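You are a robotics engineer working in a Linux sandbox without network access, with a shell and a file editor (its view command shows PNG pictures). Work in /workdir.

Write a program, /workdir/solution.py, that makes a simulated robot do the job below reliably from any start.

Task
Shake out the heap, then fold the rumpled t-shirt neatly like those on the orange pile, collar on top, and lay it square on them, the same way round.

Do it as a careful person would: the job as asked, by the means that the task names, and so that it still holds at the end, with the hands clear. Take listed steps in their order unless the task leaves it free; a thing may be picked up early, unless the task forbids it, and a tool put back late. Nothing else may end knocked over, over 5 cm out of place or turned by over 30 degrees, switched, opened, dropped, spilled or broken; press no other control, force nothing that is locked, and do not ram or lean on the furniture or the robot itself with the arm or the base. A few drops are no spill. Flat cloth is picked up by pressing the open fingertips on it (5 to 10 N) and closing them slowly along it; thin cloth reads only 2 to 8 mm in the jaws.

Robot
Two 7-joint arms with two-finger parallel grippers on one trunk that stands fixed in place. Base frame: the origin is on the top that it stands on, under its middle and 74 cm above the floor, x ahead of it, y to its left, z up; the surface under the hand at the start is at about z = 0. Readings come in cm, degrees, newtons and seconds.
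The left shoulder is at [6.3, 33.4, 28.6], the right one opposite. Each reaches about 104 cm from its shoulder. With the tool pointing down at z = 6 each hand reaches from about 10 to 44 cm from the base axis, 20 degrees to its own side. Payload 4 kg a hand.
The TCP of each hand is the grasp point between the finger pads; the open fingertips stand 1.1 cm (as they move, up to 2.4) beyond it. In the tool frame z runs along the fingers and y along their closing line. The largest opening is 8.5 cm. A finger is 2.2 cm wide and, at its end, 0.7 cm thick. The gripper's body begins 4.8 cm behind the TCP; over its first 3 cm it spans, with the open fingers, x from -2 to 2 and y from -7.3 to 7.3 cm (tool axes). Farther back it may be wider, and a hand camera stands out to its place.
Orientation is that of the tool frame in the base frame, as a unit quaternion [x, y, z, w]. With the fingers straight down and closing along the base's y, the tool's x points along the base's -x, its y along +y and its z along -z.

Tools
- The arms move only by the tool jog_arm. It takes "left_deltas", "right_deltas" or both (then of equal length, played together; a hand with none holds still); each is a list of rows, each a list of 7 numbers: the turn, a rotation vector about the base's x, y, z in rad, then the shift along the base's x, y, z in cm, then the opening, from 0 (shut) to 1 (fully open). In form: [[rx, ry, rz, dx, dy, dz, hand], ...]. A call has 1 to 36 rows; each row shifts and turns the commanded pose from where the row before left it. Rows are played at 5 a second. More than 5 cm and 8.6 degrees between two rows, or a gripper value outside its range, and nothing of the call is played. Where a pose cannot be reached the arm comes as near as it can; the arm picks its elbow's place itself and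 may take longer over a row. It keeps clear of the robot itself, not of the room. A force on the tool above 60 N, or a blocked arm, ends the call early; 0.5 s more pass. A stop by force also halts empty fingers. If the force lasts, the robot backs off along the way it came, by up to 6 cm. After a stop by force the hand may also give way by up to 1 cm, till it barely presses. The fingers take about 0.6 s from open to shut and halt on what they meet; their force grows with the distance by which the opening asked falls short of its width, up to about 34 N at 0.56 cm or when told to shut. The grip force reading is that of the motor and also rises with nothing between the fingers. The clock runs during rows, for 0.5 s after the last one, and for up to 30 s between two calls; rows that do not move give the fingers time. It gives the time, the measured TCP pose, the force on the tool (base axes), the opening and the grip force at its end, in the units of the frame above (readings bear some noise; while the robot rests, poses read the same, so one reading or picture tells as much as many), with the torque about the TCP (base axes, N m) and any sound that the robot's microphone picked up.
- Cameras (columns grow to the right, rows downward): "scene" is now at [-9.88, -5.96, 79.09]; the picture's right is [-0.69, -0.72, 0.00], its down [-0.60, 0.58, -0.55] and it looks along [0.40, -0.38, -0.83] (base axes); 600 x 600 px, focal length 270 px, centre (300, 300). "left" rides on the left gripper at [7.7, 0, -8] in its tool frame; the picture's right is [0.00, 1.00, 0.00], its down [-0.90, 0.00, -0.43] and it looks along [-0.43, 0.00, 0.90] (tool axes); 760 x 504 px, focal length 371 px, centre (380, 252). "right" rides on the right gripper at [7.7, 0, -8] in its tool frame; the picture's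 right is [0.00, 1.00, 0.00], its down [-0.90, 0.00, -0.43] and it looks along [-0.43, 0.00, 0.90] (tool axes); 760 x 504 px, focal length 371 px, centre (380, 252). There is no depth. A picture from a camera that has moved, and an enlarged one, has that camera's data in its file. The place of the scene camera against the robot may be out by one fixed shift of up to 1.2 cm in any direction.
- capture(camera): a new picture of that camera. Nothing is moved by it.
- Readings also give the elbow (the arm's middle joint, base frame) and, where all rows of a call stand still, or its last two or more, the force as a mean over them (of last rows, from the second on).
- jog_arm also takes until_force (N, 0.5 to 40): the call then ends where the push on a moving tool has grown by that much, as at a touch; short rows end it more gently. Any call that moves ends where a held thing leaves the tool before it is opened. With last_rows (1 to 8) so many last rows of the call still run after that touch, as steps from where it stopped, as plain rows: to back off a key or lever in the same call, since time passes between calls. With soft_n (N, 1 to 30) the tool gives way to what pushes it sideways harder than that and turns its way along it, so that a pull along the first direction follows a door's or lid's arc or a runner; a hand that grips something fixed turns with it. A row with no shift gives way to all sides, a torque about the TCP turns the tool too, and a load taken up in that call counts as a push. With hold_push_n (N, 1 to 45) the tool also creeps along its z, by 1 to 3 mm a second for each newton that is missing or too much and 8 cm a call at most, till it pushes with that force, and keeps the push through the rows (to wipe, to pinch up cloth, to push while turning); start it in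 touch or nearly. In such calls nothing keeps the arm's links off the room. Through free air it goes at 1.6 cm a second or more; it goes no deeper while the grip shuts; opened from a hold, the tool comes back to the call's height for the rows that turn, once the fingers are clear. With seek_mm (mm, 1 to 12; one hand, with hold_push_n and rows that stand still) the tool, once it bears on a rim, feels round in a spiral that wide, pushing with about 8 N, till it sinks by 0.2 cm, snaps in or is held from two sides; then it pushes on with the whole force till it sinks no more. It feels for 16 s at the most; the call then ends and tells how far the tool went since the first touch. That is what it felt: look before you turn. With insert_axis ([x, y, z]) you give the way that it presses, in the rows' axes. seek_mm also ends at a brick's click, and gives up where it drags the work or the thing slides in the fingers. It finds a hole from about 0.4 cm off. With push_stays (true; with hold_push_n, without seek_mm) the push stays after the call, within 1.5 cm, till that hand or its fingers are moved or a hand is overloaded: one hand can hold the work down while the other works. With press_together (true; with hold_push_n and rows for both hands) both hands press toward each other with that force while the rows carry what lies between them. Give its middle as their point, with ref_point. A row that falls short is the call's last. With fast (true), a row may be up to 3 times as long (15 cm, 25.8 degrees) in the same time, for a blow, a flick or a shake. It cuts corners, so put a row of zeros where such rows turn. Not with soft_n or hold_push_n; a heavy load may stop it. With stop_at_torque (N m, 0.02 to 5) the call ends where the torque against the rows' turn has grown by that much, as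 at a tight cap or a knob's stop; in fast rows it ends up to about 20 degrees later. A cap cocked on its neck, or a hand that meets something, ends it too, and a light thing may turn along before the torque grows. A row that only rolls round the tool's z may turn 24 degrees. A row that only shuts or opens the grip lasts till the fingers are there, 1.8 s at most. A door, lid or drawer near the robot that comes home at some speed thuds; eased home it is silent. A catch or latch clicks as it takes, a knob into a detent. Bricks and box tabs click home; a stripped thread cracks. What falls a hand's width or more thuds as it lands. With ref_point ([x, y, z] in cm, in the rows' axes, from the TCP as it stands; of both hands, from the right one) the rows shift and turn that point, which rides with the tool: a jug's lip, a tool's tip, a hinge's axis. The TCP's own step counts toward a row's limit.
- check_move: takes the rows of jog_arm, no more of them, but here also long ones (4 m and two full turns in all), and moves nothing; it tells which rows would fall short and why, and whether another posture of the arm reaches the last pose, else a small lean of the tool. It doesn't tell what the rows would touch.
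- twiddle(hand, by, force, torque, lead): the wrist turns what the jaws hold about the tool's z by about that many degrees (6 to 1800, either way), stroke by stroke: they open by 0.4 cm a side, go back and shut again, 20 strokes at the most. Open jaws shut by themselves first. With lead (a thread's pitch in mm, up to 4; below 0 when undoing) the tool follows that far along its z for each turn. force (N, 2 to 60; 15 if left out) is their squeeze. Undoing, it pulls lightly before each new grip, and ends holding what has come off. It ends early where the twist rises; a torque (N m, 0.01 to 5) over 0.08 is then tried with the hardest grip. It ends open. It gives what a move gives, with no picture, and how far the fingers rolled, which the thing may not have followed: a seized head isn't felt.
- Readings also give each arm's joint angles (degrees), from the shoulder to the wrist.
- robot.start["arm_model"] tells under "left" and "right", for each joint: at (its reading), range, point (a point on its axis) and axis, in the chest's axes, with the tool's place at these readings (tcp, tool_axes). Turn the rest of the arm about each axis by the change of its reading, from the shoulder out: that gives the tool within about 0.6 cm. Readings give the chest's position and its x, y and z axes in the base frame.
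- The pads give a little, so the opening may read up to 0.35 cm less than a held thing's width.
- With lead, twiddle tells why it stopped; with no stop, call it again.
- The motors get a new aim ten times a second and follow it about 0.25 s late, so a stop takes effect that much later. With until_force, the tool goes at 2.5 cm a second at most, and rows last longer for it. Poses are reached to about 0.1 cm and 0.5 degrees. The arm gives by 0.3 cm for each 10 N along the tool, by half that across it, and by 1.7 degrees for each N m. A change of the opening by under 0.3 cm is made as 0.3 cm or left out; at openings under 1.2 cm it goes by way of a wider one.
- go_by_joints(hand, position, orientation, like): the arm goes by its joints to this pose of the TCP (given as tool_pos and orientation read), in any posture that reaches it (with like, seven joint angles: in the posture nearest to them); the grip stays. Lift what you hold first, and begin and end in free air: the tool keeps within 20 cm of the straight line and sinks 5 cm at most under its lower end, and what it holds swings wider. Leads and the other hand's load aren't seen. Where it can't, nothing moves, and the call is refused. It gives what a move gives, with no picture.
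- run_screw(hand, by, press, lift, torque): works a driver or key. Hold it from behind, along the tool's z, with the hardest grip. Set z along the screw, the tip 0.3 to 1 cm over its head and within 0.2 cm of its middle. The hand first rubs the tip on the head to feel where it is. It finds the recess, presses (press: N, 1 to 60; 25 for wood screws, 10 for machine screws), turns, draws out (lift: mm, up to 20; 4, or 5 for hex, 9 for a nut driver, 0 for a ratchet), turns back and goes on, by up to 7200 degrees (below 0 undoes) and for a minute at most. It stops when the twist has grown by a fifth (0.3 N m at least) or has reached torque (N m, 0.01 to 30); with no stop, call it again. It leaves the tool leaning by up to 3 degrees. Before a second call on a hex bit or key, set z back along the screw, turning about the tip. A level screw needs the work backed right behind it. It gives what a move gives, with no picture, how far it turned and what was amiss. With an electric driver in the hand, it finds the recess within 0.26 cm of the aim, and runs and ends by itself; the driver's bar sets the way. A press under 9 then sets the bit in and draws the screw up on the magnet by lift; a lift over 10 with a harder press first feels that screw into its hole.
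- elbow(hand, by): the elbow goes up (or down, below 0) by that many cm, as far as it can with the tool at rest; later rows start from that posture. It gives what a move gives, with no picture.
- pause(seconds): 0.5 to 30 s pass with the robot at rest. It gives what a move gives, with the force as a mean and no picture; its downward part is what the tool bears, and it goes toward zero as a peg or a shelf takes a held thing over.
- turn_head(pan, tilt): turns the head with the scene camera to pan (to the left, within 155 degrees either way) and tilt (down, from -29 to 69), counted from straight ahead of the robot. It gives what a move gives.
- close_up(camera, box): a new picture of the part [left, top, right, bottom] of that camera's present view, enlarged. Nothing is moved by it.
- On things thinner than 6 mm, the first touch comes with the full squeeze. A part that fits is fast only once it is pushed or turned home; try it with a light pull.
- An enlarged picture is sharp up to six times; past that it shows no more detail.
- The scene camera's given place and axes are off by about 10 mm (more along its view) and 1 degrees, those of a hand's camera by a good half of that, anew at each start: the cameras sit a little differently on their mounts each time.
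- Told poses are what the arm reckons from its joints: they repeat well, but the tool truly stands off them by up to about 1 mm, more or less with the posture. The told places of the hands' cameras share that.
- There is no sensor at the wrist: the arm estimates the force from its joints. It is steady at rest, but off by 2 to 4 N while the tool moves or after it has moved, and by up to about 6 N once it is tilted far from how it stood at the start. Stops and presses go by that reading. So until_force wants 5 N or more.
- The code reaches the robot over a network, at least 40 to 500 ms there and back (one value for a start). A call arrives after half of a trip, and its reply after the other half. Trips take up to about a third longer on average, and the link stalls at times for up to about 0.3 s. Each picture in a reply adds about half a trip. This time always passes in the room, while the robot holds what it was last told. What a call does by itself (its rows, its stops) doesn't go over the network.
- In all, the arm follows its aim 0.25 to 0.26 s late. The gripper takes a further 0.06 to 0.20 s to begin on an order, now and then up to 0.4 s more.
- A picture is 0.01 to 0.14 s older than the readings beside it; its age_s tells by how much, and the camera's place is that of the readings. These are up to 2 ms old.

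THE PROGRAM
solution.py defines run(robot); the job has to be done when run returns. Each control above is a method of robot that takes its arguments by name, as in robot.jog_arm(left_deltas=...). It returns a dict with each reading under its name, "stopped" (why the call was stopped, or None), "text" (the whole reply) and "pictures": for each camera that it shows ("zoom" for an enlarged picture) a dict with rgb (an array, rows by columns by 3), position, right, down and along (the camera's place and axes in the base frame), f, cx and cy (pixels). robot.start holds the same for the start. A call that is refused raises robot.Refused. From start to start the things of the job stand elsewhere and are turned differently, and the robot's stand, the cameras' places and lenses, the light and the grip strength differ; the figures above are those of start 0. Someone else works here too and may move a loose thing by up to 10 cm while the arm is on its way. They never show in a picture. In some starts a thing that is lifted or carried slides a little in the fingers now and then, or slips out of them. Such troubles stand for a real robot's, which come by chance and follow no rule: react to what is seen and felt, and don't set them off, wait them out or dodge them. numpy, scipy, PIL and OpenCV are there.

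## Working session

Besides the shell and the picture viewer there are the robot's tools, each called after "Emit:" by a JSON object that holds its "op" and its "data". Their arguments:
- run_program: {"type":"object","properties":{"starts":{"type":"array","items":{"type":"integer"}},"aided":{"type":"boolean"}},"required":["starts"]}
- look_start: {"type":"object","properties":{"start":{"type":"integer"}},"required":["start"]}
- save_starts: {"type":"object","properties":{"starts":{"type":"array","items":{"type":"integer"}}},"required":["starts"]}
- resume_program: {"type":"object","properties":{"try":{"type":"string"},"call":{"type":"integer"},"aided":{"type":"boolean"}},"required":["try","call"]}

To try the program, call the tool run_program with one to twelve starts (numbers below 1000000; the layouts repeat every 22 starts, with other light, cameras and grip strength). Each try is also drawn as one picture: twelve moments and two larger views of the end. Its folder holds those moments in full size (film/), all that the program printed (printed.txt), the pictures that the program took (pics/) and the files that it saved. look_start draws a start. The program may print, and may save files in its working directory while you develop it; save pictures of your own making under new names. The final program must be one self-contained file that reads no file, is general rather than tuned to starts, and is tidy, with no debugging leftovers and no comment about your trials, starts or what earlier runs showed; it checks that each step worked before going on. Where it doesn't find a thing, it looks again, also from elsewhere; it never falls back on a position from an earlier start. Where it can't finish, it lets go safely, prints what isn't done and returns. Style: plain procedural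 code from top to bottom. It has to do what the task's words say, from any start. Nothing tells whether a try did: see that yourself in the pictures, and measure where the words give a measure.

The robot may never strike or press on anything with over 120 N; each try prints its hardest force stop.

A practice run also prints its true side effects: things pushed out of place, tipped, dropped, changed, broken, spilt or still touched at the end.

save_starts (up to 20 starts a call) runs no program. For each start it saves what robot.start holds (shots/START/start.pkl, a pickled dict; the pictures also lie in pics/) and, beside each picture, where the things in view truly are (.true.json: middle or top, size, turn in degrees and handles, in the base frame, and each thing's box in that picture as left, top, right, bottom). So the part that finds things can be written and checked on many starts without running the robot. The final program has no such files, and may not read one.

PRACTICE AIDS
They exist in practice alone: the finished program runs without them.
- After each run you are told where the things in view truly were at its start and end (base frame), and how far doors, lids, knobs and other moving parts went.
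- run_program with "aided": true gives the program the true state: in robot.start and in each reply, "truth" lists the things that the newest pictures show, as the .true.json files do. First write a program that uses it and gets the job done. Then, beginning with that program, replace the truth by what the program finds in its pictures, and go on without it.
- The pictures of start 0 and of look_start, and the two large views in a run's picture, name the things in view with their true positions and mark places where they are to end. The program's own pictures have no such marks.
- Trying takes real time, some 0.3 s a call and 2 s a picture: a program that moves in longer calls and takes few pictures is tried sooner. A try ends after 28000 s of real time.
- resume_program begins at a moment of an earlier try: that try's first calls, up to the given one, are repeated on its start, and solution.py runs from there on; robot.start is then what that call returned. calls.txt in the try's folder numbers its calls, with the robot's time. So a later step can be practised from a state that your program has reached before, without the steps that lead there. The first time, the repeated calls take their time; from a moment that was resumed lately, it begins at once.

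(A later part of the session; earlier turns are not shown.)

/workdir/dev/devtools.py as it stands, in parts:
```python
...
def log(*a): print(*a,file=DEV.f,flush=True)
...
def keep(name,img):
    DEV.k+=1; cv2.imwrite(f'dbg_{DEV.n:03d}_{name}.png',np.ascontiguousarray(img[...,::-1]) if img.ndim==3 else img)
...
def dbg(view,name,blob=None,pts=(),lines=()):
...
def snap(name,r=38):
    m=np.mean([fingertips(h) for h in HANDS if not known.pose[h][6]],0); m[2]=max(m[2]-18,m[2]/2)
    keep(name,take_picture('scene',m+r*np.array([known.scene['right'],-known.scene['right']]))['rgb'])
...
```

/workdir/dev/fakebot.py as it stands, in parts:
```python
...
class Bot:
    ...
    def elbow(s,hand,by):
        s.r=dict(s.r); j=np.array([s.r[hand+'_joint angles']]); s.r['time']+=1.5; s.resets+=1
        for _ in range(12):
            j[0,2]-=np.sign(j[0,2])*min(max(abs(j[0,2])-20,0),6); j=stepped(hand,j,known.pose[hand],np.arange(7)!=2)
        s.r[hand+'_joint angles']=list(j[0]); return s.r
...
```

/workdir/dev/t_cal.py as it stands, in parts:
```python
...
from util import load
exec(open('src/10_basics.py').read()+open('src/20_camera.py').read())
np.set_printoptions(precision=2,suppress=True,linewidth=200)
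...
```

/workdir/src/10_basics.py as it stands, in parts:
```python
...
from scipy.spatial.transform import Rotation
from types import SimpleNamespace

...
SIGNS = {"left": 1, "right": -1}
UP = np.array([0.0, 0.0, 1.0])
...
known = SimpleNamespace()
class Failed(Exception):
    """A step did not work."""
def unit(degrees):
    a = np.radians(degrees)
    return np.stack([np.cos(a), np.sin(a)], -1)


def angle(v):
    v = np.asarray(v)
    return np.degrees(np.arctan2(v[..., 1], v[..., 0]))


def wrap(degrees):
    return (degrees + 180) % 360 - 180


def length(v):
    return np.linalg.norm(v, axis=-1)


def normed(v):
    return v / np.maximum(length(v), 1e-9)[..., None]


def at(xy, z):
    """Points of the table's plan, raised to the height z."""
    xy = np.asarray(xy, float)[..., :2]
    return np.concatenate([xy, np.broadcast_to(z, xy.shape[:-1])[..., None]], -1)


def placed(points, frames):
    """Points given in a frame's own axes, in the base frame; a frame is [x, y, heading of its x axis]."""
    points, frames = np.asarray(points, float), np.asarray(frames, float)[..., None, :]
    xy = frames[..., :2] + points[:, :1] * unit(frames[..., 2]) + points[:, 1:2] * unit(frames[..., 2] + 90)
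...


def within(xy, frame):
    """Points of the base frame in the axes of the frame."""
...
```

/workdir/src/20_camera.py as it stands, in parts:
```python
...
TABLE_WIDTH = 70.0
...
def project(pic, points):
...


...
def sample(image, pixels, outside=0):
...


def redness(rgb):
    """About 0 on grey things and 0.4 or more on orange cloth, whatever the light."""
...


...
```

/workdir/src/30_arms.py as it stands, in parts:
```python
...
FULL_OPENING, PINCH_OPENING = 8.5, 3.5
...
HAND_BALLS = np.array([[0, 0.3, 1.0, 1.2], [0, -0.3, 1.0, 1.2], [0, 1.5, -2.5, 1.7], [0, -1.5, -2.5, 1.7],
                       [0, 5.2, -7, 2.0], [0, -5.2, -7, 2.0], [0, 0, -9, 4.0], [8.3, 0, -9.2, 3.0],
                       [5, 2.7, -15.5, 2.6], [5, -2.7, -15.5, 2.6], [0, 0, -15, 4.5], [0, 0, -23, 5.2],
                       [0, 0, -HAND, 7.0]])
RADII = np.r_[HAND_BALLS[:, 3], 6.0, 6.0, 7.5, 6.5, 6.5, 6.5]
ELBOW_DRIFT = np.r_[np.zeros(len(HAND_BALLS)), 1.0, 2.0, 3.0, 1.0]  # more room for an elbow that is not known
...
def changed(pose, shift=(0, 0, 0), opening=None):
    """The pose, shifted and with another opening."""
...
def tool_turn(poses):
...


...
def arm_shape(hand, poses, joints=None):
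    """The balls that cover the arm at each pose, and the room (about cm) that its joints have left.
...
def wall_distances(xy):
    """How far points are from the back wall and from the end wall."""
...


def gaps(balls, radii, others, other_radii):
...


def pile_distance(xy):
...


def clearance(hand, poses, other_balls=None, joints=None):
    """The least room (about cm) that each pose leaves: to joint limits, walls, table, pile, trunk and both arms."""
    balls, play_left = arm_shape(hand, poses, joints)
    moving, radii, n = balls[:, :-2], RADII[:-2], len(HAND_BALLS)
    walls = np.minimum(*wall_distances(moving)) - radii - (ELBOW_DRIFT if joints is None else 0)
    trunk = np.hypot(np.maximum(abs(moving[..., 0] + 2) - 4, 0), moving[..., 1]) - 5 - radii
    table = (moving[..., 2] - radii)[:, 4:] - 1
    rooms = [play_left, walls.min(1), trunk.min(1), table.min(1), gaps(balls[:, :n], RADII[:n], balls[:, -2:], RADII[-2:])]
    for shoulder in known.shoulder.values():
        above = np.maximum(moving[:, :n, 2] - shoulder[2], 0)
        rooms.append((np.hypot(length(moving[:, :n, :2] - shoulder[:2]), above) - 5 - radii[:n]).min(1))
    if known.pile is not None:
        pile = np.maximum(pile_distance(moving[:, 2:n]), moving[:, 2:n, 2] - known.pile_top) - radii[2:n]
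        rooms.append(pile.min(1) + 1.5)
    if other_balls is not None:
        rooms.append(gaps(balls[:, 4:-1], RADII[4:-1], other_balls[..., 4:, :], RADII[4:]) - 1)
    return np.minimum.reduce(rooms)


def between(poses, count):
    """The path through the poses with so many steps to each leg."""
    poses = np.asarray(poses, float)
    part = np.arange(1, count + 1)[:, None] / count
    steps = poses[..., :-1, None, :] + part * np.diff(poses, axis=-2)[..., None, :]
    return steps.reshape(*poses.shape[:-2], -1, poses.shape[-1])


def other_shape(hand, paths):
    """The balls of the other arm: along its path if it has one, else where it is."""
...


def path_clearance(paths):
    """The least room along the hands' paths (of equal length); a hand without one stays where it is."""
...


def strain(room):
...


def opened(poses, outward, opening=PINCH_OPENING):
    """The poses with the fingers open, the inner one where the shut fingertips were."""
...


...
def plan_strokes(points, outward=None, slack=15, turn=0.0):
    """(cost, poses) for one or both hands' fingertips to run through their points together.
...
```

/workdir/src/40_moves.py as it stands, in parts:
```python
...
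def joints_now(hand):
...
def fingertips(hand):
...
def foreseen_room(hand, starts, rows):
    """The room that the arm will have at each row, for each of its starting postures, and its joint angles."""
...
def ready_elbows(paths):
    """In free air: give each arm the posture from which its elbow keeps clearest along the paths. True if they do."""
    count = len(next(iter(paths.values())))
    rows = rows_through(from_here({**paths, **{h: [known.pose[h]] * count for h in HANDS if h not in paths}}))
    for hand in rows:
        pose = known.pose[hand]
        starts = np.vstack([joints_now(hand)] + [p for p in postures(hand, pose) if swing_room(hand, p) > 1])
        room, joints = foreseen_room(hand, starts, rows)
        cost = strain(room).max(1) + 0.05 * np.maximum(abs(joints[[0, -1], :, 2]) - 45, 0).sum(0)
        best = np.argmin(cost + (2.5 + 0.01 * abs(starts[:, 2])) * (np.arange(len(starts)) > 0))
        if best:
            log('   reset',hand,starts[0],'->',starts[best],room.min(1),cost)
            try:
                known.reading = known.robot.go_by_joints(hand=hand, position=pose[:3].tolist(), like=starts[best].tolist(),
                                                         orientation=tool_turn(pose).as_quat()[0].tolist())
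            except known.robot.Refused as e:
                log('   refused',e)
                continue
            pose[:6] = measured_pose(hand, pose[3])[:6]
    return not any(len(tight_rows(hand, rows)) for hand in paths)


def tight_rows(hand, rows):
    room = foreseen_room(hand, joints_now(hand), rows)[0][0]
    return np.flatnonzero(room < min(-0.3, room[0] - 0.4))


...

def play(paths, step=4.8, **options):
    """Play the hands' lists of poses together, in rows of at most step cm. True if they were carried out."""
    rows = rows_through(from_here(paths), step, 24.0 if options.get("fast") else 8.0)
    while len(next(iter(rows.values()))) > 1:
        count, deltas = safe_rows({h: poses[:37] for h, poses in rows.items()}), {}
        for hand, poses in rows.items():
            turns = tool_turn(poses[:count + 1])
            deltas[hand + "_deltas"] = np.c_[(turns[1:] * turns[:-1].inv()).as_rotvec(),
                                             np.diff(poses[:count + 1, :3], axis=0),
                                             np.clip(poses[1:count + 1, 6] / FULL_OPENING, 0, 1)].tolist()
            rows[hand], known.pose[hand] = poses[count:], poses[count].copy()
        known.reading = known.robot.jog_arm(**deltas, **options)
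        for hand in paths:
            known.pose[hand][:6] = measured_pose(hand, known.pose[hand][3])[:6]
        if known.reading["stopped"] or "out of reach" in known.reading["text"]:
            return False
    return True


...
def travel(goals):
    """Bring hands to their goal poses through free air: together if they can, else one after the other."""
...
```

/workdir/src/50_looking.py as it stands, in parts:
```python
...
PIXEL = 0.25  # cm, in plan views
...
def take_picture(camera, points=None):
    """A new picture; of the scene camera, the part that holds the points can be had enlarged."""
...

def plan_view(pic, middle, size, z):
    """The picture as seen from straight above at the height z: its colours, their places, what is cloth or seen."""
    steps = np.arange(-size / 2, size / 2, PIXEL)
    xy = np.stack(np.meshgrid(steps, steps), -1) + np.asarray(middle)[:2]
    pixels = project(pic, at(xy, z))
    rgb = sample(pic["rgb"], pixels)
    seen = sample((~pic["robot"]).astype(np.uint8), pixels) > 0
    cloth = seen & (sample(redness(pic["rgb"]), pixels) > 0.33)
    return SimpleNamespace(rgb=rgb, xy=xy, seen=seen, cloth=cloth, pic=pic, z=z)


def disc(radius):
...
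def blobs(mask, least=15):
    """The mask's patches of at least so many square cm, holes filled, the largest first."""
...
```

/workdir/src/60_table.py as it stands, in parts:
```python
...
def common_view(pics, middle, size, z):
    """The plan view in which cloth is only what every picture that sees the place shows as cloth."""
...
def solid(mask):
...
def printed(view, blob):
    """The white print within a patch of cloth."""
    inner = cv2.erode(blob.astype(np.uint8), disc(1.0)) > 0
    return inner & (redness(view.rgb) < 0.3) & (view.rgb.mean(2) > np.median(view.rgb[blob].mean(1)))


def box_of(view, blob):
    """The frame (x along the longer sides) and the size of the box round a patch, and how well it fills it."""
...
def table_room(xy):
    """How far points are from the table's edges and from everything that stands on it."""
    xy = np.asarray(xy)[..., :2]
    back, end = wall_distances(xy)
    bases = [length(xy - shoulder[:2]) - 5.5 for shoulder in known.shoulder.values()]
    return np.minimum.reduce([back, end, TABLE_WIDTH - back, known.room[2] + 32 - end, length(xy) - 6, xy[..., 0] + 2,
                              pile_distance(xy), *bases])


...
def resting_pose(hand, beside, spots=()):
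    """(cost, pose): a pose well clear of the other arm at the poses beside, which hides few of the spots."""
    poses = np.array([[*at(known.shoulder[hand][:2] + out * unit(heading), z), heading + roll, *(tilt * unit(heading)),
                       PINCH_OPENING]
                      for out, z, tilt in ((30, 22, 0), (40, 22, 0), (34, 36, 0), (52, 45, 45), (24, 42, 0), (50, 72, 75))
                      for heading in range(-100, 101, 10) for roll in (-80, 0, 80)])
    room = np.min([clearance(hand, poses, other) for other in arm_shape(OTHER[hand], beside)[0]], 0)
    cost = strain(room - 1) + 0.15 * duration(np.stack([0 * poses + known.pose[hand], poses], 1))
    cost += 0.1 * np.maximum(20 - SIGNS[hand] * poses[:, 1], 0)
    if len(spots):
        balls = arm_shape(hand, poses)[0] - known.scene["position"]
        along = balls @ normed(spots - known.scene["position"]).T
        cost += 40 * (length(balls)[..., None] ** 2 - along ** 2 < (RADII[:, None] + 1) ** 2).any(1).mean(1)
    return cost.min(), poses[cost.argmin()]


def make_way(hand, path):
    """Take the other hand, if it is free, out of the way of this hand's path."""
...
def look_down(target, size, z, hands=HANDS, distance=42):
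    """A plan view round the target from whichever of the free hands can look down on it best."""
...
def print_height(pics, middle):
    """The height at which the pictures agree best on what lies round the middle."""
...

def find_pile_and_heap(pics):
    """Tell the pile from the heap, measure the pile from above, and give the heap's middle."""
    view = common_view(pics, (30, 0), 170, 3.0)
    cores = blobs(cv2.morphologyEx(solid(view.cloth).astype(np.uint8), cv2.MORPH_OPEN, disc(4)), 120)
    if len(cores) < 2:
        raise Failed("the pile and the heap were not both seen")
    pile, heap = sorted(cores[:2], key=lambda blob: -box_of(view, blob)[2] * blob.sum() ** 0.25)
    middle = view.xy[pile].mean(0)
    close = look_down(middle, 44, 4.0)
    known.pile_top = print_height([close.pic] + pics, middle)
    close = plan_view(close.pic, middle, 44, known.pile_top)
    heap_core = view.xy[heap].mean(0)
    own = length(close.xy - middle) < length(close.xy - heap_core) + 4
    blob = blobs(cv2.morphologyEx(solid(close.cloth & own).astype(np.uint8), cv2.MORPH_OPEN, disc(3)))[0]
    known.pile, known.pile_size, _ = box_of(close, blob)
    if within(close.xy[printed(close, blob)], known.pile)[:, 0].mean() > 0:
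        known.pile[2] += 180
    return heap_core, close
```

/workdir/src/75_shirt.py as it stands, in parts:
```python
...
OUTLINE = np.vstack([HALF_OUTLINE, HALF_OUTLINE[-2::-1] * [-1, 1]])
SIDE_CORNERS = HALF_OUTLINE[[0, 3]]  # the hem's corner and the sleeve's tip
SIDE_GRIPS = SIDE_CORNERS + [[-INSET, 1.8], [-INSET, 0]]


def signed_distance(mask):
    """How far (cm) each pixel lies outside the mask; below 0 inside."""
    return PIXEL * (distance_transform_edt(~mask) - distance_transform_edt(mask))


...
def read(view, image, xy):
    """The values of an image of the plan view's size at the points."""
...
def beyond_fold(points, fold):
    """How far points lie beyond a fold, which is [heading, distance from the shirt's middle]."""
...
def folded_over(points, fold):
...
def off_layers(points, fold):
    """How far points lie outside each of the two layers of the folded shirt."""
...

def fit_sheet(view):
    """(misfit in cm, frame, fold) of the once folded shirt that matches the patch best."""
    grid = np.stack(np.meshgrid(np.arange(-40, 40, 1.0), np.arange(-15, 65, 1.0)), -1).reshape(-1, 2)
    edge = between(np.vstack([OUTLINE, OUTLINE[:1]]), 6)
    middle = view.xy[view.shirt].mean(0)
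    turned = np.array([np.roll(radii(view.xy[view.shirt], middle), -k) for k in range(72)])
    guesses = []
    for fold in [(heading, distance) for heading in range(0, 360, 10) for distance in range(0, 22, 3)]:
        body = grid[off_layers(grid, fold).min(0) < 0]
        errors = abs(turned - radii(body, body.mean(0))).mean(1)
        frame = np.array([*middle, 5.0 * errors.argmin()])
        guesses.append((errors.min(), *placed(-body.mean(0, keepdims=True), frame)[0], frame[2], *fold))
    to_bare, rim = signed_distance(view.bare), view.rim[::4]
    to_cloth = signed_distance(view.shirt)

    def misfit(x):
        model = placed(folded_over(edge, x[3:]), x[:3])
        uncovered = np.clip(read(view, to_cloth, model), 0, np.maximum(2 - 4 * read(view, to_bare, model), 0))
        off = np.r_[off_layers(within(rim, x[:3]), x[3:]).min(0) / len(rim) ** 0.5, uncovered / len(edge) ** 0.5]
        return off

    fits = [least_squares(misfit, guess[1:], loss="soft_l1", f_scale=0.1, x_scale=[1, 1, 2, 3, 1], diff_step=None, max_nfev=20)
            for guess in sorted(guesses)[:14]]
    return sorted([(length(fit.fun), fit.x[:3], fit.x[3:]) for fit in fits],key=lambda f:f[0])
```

View /workdir/view/a.png

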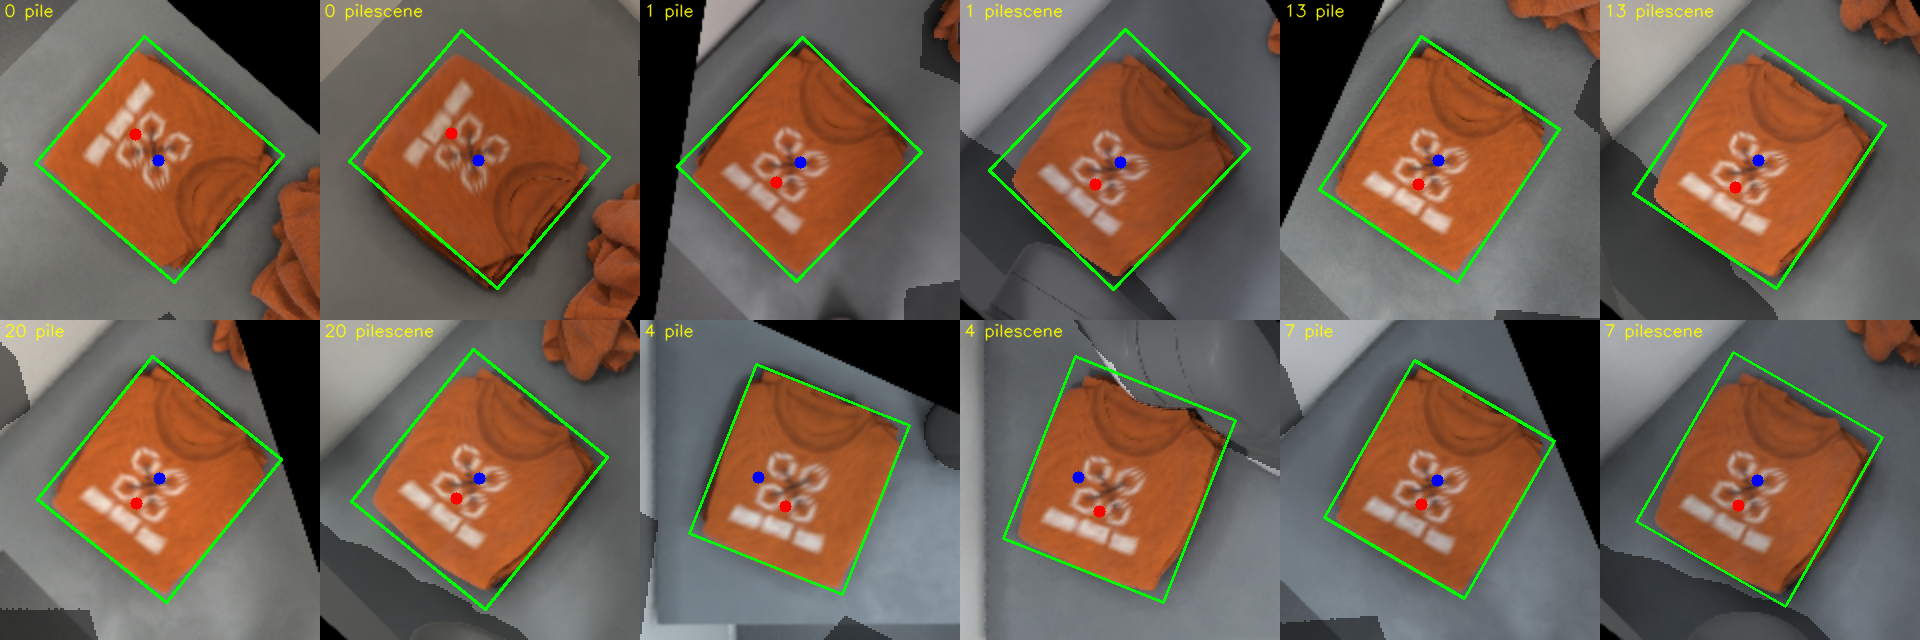

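```bash
cd /workdir; python3 - <<'EOF'
import re
def sub(f,a,b,n=1):
    s=open(f).read(); assert s.count(a)>=1,(f,a); open(f,'w').write(s.replace(a,b) if n==0 else s.replace(a,b,n))
# basics
sub('src/10_basics.py','from types import','from scipy.stats import theilslopes\nfrom types import')
# split the room's part of the clearance off
s=open('src/30_arms.py').read()
a=s.index('def clearance('); b=s.index('def between(')
s=s[:a]+'''def room_clearance(balls, drift=0.0):
    """The least room (cm) between an arm's balls and the walls, the table and the pile."""
    moving, radii, n = balls[:, :-2], RADII[:-2], len(HAND_BALLS)
    rooms = [np.minimum(*wall_distances(moving)) - radii - drift, (moving[..., 2] - radii)[:, 4:] - 1]
    if known.pile is not None:
        rooms.append(np.maximum(pile_distance(moving[:, 2:n]), moving[:, 2:n, 2] - known.pile_top) - radii[2:n] + 1.5)
    return np.hstack(rooms).min(1)


def clearance(hand, poses, other_balls=None, joints=None):
    """The least room (about cm) that each pose leaves: to joint limits, the room, the trunk and both arms."""
    balls, play_left = arm_shape(hand, poses, joints)
    moving, radii, n = balls[:, :-2], RADII[:-2], len(HAND_BALLS)
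    trunk = np.hypot(np.maximum(abs(moving[..., 0] + 2) - 4, 0), moving[..., 1]) - 5 - radii
    rooms = [play_left, room_clearance(balls, ELBOW_DRIFT if joints is None else 0), trunk.min(1),
             gaps(balls[:, :n], RADII[:n], balls[:, -2:], RADII[-2:])]
    for shoulder in known.shoulder.values():
        above = np.maximum(moving[:, :n, 2] - shoulder[2], 0)
        rooms.append((np.hypot(length(moving[:, :n, :2] - shoulder[:2]), above) - 5 - radii[:n]).min(1))
    if other_balls is not None:
        rooms.append(gaps(balls[:, 4:-1], RADII[4:-1], other_balls[..., 4:, :], RADII[4:]) - 1)
    return np.minimum.reduce(rooms)


'''+s[b:]
open('src/30_arms.py','w').write(s)
s=open('src/40_moves.py').read()
a=s.index('def tight_rows('); b=s.index('def play(')
s=s[:a]+'''def tight_rows(room):
    return np.flatnonzero(room < min(-0.3, room[0] - 0.4))


def safe_rows(rows):
    """How many rows can be played before an arm comes too near the room. Elbows are raised where that helps."""
    count = len(next(iter(rows.values()))) - 1
    for hand in rows:
        for last_try in (False, True):
            room, joints = foreseen_room(hand, joints_now(hand), rows)
            tight = tight_rows(room[0])
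            if not len(tight) or abs(joints[tight[0], 0, 2]) < 30:
                break
            if tight[0] > 4:
                count = min(count, tight[0] - 3)
            if tight[0] > 4 or last_try or abs(joints[0, 0, 2]) < 25:
                break
            log('   raise',hand,tight)
            known.reading = known.robot.elbow(hand=hand, by=15)
        count = min([count, *(tight_rows(room_clearance(arm_shape(hand, rows[hand], joints[:, 0])[0])) - 1)])
    if count < 1:
        raise Failed("an arm would come too near something")
    return int(count)


'''+s[b:]
s=s.replace("return not any(len(tight_rows(hand, rows)) for hand in paths)","return not any(len(tight_rows(foreseen_room(h, joints_now(h), rows)[0][0])) for h in paths)")
open('src/40_moves.py','w').write(s)
# views
sub('src/50_looking.py','''def plan_view(pic, middle, size, z):
    """The picture as seen from straight above at the height z: its colours, their places, what is cloth or seen."""
    steps = np.arange(-size / 2, size / 2, PIXEL)
    xy = np.stack(np.meshgrid(steps, steps), -1) + np.asarray(middle)[:2]
    pixels = project(pic, at(xy, z))
    rgb = sample(pic["rgb"], pixels)
    seen = sample((~pic["robot"]).astype(np.uint8), pixels) > 0
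    cloth = seen & (sample(redness(pic["rgb"]), pixels) > 0.33)
    return SimpleNamespace(rgb=rgb, xy=xy, seen=seen, cloth=cloth, pic=pic, z=z)
''','''def square(middle, size, step=PIXEL):
    steps = np.arange(-size / 2, size / 2, step)
    return np.stack(np.meshgrid(steps, steps), -1) + np.asarray(middle)[:2]


def view_of(pic, points):
    """What the picture shows at a grid of points: the colours, and what is seen and what is cloth."""
    pixels = project(pic, points)
    seen = sample((~pic["robot"]).astype(np.uint8), pixels) > 0
    return SimpleNamespace(rgb=sample(pic["rgb"], pixels), seen=seen, pic=pic, xy=points[..., :2], z=points[0, 0, 2],
                           cloth=seen & (sample(redness(pic["rgb"]), pixels) > 0.33))


def plan_view(pic, middle, size, z):
    """The picture as seen from straight above at the height z."""
    return view_of(pic, at(square(middle, size), z))
''')
sub('src/60_table.py','''    """How far points are from the table's edges and from everything that stands on it."""
    xy = np.asarray(xy)[..., :2]
    back, end = wall_distances(xy)
    bases = [length(xy - shoulder[:2]) - 5.5 for shoulder in known.shoulder.values()]
    return np.minimum.reduce([back, end, TABLE_WIDTH - back, known.room[2] + 32 - end, length(xy) - 6, xy[..., 0] + 2,
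                              pile_distance(xy), *bases])
''','''    """How far points are from the table's edges, from what stands on it and from what that hides of it."""
    xy, eye = np.asarray(xy)[..., :2], known.scene["position"]
    back, end = wall_distances(xy)
    rooms = [back, end, TABLE_WIDTH - back, known.room[2] + 32 - end, xy[..., 0] + 2, pile_distance(xy)]
    for post in [known.chest, *known.shoulder.values()]:
        shadow = (post[:2] - eye[:2]) * post[2] / (eye[2] - post[2])
        along = np.clip((xy - post[:2]) @ shadow / (shadow @ shadow), 0, 1)
        rooms.append(length(xy - post[:2] - along[..., None] * shadow) - 5.5)
    return np.minimum.reduce(rooms)
''')
sub('src/60_table.py','cost += 40 * (length(balls)','cost += 120 * (length(balls)')
sub('src/60_table.py','''    inner = cv2.erode(blob.astype(np.uint8), disc(1.0)) > 0
    return inner & (redness''','''    inner = cv2.erode(blob.astype(np.uint8), disc(1.0)) > 0
    return inner & view.seen & (redness''')
s=open('src/60_table.py').read()
a=s.index('def find_pile_and_heap(')
s=s[:a]+'''def measure_pile(view, heap):
    """Note the pile's frame (x toward its collar) and size from a plan view at the height of its top."""
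    own = length(view.xy - view.xy.mean((0, 1))) < length(view.xy - heap) + 4
    found = blobs(cv2.morphologyEx(solid(view.cloth & own).astype(np.uint8), cv2.MORPH_OPEN, disc(3)), 250)
    if not found or not printed(view, found[0]).any():
        raise Failed("the pile was not seen")
    known.pile, known.pile_size, _ = box_of(view, found[0])
    if within(view.xy[printed(view, found[0])], known.pile)[:, 0].mean() > 0:
        known.pile[2] += 180
    log('pile',known.pile,known.pile_size); dbg(view,'pile',found[0])


def find_pile_and_heap(pics):
    """Tell the pile from the heap, measure the pile from above, and give the heap's middle."""
    view = common_view(pics, (30, 0), 170, 3.0)
    cores = blobs(cv2.morphologyEx(solid(view.cloth).astype(np.uint8), cv2.MORPH_OPEN, disc(4)), 120)
    if len(cores) < 2:
        raise Failed("the pile and the heap were not both seen")
    cores = sorted(cores[:2], key=lambda blob: -box_of(view, blob)[2] * blob.sum() ** 0.25)
    pile, heap = (view.xy[blob].mean(0) for blob in cores)
    close = look_down(pile, 44, 4.0).pic
    known.pile_top = print_height([close] + pics, pile)
    measure_pile(plan_view(close, pile, 44, known.pile_top), heap)
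    return heap


'''
open('src/60_table.py','w').write(s)
EOF
cat > src/70_grips.py <<'EOF'
# ---------------------------------------------------------------- gripping and carrying cloth

INSET = 3.3  # cm from the cloth's edge to where the fingers meet in a pinch
CARRY = 6  # the number of points from a pinch to where the cloth hangs


def holds(hand):
    return known.pose[hand][6] == 0 and known.reading[hand + "_width"] > 0.1


def approach(paths, poses):
    """Bring the hands over the poses, with their elbows ready for the paths."""
    above = {}
    for hand, pose in poses.items():
        shifts = at(np.vstack([[0, 0], 4 * unit(np.arange(0, 360, 45))]), 8)
        options = changed(np.tile(pose, (len(shifts), 1)), shifts)
        beside = other_shape(hand, {**poses, **above}) if len(poses) == 2 else None
        above[hand] = options[np.argmin(strain(clearance(hand, options, beside)) + 0.3 * length(shifts[:, :2]))]
        if len(poses) == 1:
            make_way(hand, np.vstack([above[hand], paths[hand]]))
    travel(above)
    ready_elbows(paths)


def release(hands, onward=(0, 0)):
    """Open the fingers, brush the held bit of cloth on by that much, and take them up and out of it."""
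    poses = {h: changed(known.pose[h], opening=PINCH_OPENING) for h in hands}
    paths = {h: [pose, pose, changed(pose, at(onward, 0)),
                 changed(pose, at(onward, 0) + 7 * normed(0.3 * UP - tool_turn(pose).apply(UP)[0]))]
             for h, pose in poses.items()}
    if np.any(onward) and path_clearance(paths) < 0:
        return release(hands, np.round(0.5 * np.array(onward) - 0.4 * normed(np.array(onward))))
    if paths:
        play(paths, 3.5)


def pinch(paths, outward, opening=PINCH_OPENING):
    """Press the open fingertips on the cloth at the start of the paths and close them slowly along it.

    The inner finger stays where it is, while the outer one sweeps the cloth in to it. True if all hands hold cloth;
    if not, all let go again.
    """
    poses = {h: opened(paths[h][0], outward, opening)[0] for h in paths}
    approach(paths, poses)
    play({h: [changed(poses[h], z * UP) for z in (3.5, 0.6)] for h in paths})
    parts = np.r_[0, 0, 0, 0, np.linspace(0, 1, 8), 1, 1]
    play({h: [changed(known.pose[h], k * at(paths[h][0, :2] - poses[h][:2], 0), (1 - k) * opening) for k in parts]
          for h in paths}, hold_push_n=8)
    log('PINCH',[known.reading[h+'_width'] for h in paths])
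    if not all(holds(hand) for hand in paths):
        snap('missed',25)
        release(paths)
    return all(holds(hand) for hand in paths)


def follow(paths, step=4.8, **options):
    """Play the paths of hands that hold cloth."""
    done = play({h: changed(path, opening=0) for h, path in paths.items()}, step, **options)
    if not all(holds(hand) for hand in paths):
        raise Failed("the shirt slipped from the fingers")
    if not done and known.reading["stopped"]:
        raise Failed("a hand was held up with the shirt in it")


def settle(hands):
    follow({h: [known.pose[h]] * 4 for h in hands})


def shake(hands, times=1):
    """Shake the hanging shirt with quick strokes down and up."""
    follow({h: [changed(known.pose[h], -drop * UP) for drop in (11, 11, 0, 0) * times] for h in hands}, 14, fast=True)


def stretch(most):
    """Draw the hands apart, step by step, until the cloth between them is taut. Gives the span that it has then."""
    least_pull = 2.0
    while True:
        apart = fingertips("left") - fingertips("right")
        pull = np.subtract(known.reading["right_force"], known.reading["left_force"]) @ normed(apart) / 2
        log('  stretch',round(length(apart),1),round(pull,1))
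        if pull > least_pull + 2.5:
            return length(apart) - 3
        least_pull = np.clip(pull, 0, least_pull)
        wider = {h: [changed(known.pose[h], 1.3 * sign * normed(apart))] * 2 for h, sign in SIGNS.items()}
        wider = {h: path[:1] for h, path in wider.items() if path_clearance({h: path}) > 0}
        if length(apart) > most - 1.3 or not wider:
            return length(apart)
        follow(wider)
        if length(fingertips("left") - fingertips("right")) < length(apart) + 0.5:
            return length(apart)


def plan_carry(starts, ends, outward=None, slack=15, turn=None):
    """(cost, paths) to lift cloth at the starts, carry it to the first of the ends, and go on through the others."""
    here, there = np.array(list(starts.values())), np.array([ends[h][0] for h in starts])
    if turn is None:
        before, after = (wrap(angle(p["left"] - p["right"]) - 90) for p in (starts, {h: ends[h][0] for h in ends}))
        turn = after - before
    spin = Rotation.from_rotvec(np.radians(turn) * UP)
    parts, rises = np.array([0, 0, 0, 0.3, 0.65, 1]), np.array([0, 0.15, 0.55, 0.9, 1, 1])
    offsets = here - here.mean(0), spin.inv().apply(there - there.mean(0))
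    points = np.array([here.mean(0) + k * (there - here).mean(0)
                       + Rotation.from_rotvec(np.radians(k[0] * turn) * UP).apply((1 - k) * offsets[0] + k * offsets[1])
                       for k in np.c_[parts, parts, rises]])
    points = {h: np.vstack([points[:, i], ends[h][1:]]) for i, h in enumerate(starts)}
    return plan_strokes(points, outward, slack, np.r_[parts, np.ones(len(next(iter(ends.values()))) - 1)] * turn)


def carry(paths, step=4.8):
    """Lift the cloth along the first part of the paths. Gives the rest of them."""
    follow({h: path[1:CARRY] for h, path in paths.items()}, step)
    rest = {h: path[CARRY - 1:] for h, path in paths.items()}
    ready_elbows(rest)
    return rest


EOF
python3 - <<'EOF'
s=open('/workdir/src/75_shirt.py').read()
a=s.index('def fit_sheet(')
s=s[:a]+'''def fit_sheet(view):
    """(misfit in cm, frame, fold) of the once folded shirt that matches the patch best."""
    grid, edge = square((0, 25), 80, 1.0).reshape(-1, 2), between(np.vstack([OUTLINE, OUTLINE[:1]]), 6)
    middle = view.xy[view.shirt].mean(0)
    turned = np.array([np.roll(radii(view.xy[view.shirt], middle), -k) for k in range(72)])
    guesses = []
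    for fold in [(heading, distance) for heading in range(0, 360, 10) for distance in range(0, 22, 3)]:
        body = grid[off_layers(grid, fold).min(0) < 0]
        errors = abs(turned - radii(body, body.mean(0))).mean(1)
        frame = np.array([*middle, 5.0 * errors.argmin()])
        guesses.append((errors.min(), *placed(-body.mean(0, keepdims=True), frame)[0], frame[2], *fold))
    to_bare, to_cloth, rim = signed_distance(view.bare), signed_distance(view.shirt), view.rim[::4]

    def misfit(x):
        model = placed(folded_over(edge, x[3:]), x[:3])
        uncovered = np.clip(read(view, to_cloth, model), 0, np.maximum(2 - 4 * read(view, to_bare, model), 0))
        return np.r_[off_layers(within(rim, x[:3]), x[3:]).min(0) / len(rim) ** 0.5, uncovered / len(edge) ** 0.5]

    best = min((least_squares(misfit, guess[1:], loss="soft_l1", f_scale=0.1, x_scale=[1, 1, 2, 3, 1], max_nfev=20)
                for guess in sorted(guesses)[:14]), key=lambda fit: length(fit.fun))
    return length(best.fun), best.x[:3], best.x[3:]


def free_sides(view):
    """(grips, outward heading) for each side of the spread shirt whose hem corner and sleeve lie free."""
    misfit, frame, fold = fit_sheet(view)
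    log('sheet',round(misfit,2),fold,'area',area(view.shirt))
    dbg(view,'sheet',view.shirt,lines=[placed(folded_over(between(np.vstack([OUTLINE,OUTLINE[:1]]),10),fold),frame)])
    for side in (1, -1) if misfit < 1.5 else ():
        beyond = beyond_fold(SIDE_CORNERS * [side, 1], fold)
        layer = int(beyond.sum() > 0)
        corners, grips = (folded_over(points * [side, 1], fold) for points in (SIDE_CORNERS, SIDE_GRIPS))
        free = (abs(beyond) < 5) | ((off_layers(grips, fold)[1 - layer] > 1.5) & ((beyond > 0) == layer))
        corners = placed(corners, frame)
        along = normed(corners[1] - corners[0])
        outward = unit(angle(along) + 90 * side * (2 * layer - 1))
        near = [view.rim[length(view.rim - corner) < 5] for corner in corners]
        if free.all() and min(map(len, near)) > 20:
            hem, sleeve = (rim[np.argmax(rim @ way)] for rim, way in zip(near, (0.6 * outward - along, outward + 0.3 * along)))
            edge = near[0][abs((near[0] - hem) @ along - 2) < 1]
            if len(edge):
                hem = edge[np.argmax(edge @ outward)]
                yield np.array([hem, sleeve]) - INSET * outward, angle(outward)


def front_heading(hem, sleeve):
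    """The way that the print faces on the shirt as it hangs from its hem's corner and its sleeve."""
    along = normed(SIDE_GRIPS[1] - SIDE_GRIPS[0])
    chest = within(square((0, 33), 28), np.array([*SIDE_GRIPS[0], angle(along)]))
    points = hem + chest[..., :1] * normed(sleeve - hem) - chest[..., 1:] * UP
    view = view_of(take_picture("scene", points[::110, ::110].reshape(-1, 3)), points)
    closed = solid(cv2.morphologyEx(view.cloth.astype(np.uint8), cv2.MORPH_CLOSE, disc(0.8)) > 0)
    log('front: cloth',area(closed),'seen',area(view.seen),'print',area(printed(view,closed))); keep('front',view.rgb)
    if area(closed) < 250:
        raise Failed("the shirt does not hang open")
    heading = angle(sleeve - hem) + 90
    faces_camera = unit(heading) @ (known.scene["position"] - hem)[:2] > 0
    return heading if faces_camera == (area(printed(view, closed)) > 4) else heading + 180


def side_frame(view, frame, side):
    """The frame that has the shirt's straight edge on that side as its y axis; the given one lies near its middle."""
    frame = np.array([*placed([[side * HALF_WIDTH, 0]], frame)[0], frame[2]])
    for band in (6, 3):
        rim = within(view.rim, frame)
        rim = rim[(abs(rim[:, 0]) < band) & (abs(rim[:, 1] - 22.5) < 19)][::3]
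        if len(rim) < 20 or np.ptp(rim[:, 1]) < 22:
            raise Failed("the folded edge was not seen")
        slope, offset = theilslopes(rim[:, 0], rim[:, 1], method="joint")[:2]
        frame = np.array([*placed([[offset, 0]], frame)[0], frame[2] - np.degrees(np.arctan(slope))])
    return frame


def measure_strip(view):
    """The measures of the shirt as it lies face up with both sides folded under; None if it does not lie so."""
    box, size, fill = box_of(view, view.shirt)
    white = view.xy[printed(view, view.shirt)]
    if not (40 < size[0] < 54 and 16 < size[1] < 31 and fill > 0.7 and len(white) * PIXEL ** 2 > 10):
        return None
    heading = box[2] - 90 * np.sign(within(white.mean(0), box)[0])
    frame = np.array([*placed([[0, -35]], [*white.mean(0), heading])[0], heading])
    edges = {side: side_frame(view, frame, side) for side in (1, -1)}
    ends = np.array([placed([[0, 5], [0, 40]], edge) for edge in edges.values()])
    frame = np.array([*ends[:, 0].mean(0), angle(ends[:, 1].mean(0) - ends[:, 0].mean(0)) - 90])
    frame[:2] = placed([[0, np.percentile(within(view.xy[view.shirt], frame)[:, 1], 99) - 46.2]], frame)[0]
    rim = within(view.rim, frame)
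    strip = SimpleNamespace(frame=frame, edges=edges, hem=np.percentile(within(view.xy[view.shirt], frame)[:, 1], 1) - 0.4,
                            widths=length(ends[0] - ends[1]), middle=within(white.mean(0), frame)[0],
                            stray={side: (side * within(view.rim, edge)[:, 0]).max() for side, edge in edges.items()})
    return strip


'''
s=s.replace('''SIDE_GRIPS = SIDE_CORNERS + [[-INSET, 1.8], [-INSET, 0]]
''','''SIDE_GRIPS = SIDE_CORNERS + [[-INSET, 2], [-INSET, 0]]
HALF_WIDTH, FOLDED_LENGTH = 10.5, 24.0
''').replace('''def signed_distance(''','''def area(mask):
    return mask.sum() * PIXEL ** 2


def signed_distance(''').replace("    rim = within(view.rim, frame)\n    strip =","    strip =")
open('/workdir/src/75_shirt.py','w').write(s)
EOF
```

```text
(no output)
```

```bash
cd /workdir; ls; ls src dev runs | head -150; wc -l src/*.py
```

```text
__pycache__
dev
pics
runs
shots
solution.py
src
start0
view
dev:
__pycache__
devtools.py
e1.py
e2.py
e3.py
e4.py
fakebot.py
kin.py
layouts.py
lib0.py
lib1.py
mk.sh
mont.py
offline.py
old_85_folding.py
raw.py
sum.py
t_agree.py
t_base.py
t_cal.py
t_corner.py
t_dry.py
t_el.py
t_fit.py
t_ik.py
t_lay.py
t_map.py
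t_pile.py
t_place.py
t_plan.py
t_post.py
t_reach.py
t_room.py
t_sheet.py
t_stretch.py
t_sv.py
t_tpl.py
t_two.py
util.py

runs:
002_start1
004_start1
005_start0
005_start1
005_start4
005_start5
005_start7
005_start8
006_start1
006_start5
007_start5
008_start0
008_start1
008_start11
008_start13
008_start14
008_start18
008_start20
008_start3
008_start4
008_start6
008_start7
008_start8
009_start0
009_start1
009_start11
009_start13
009_start20
009_start4
009_start6
009_start7
010_start0
010_start13
010_start20
010_start4
011_start0
011_start1
011_start13
011_start17
011_start2
011_start20
011_start3
011_start4
011_start5
011_start6
011_start7
011_start8
012_start0
013_start1

src:
10_basics.py
20_camera.py
30_arms.py
40_moves.py
50_looking.py
60_table.py
70_grips.py
75_shirt.py
80_opening.py
   62 src/10_basics.py
  115 src/20_camera.py
  258 src/30_arms.py
  185 src/40_moves.py
  124 src/50_looking.py
  196 src/60_table.py
  116 src/70_grips.py
  161 src/75_shirt.py
  140 src/80_opening.py
 1357 total
```

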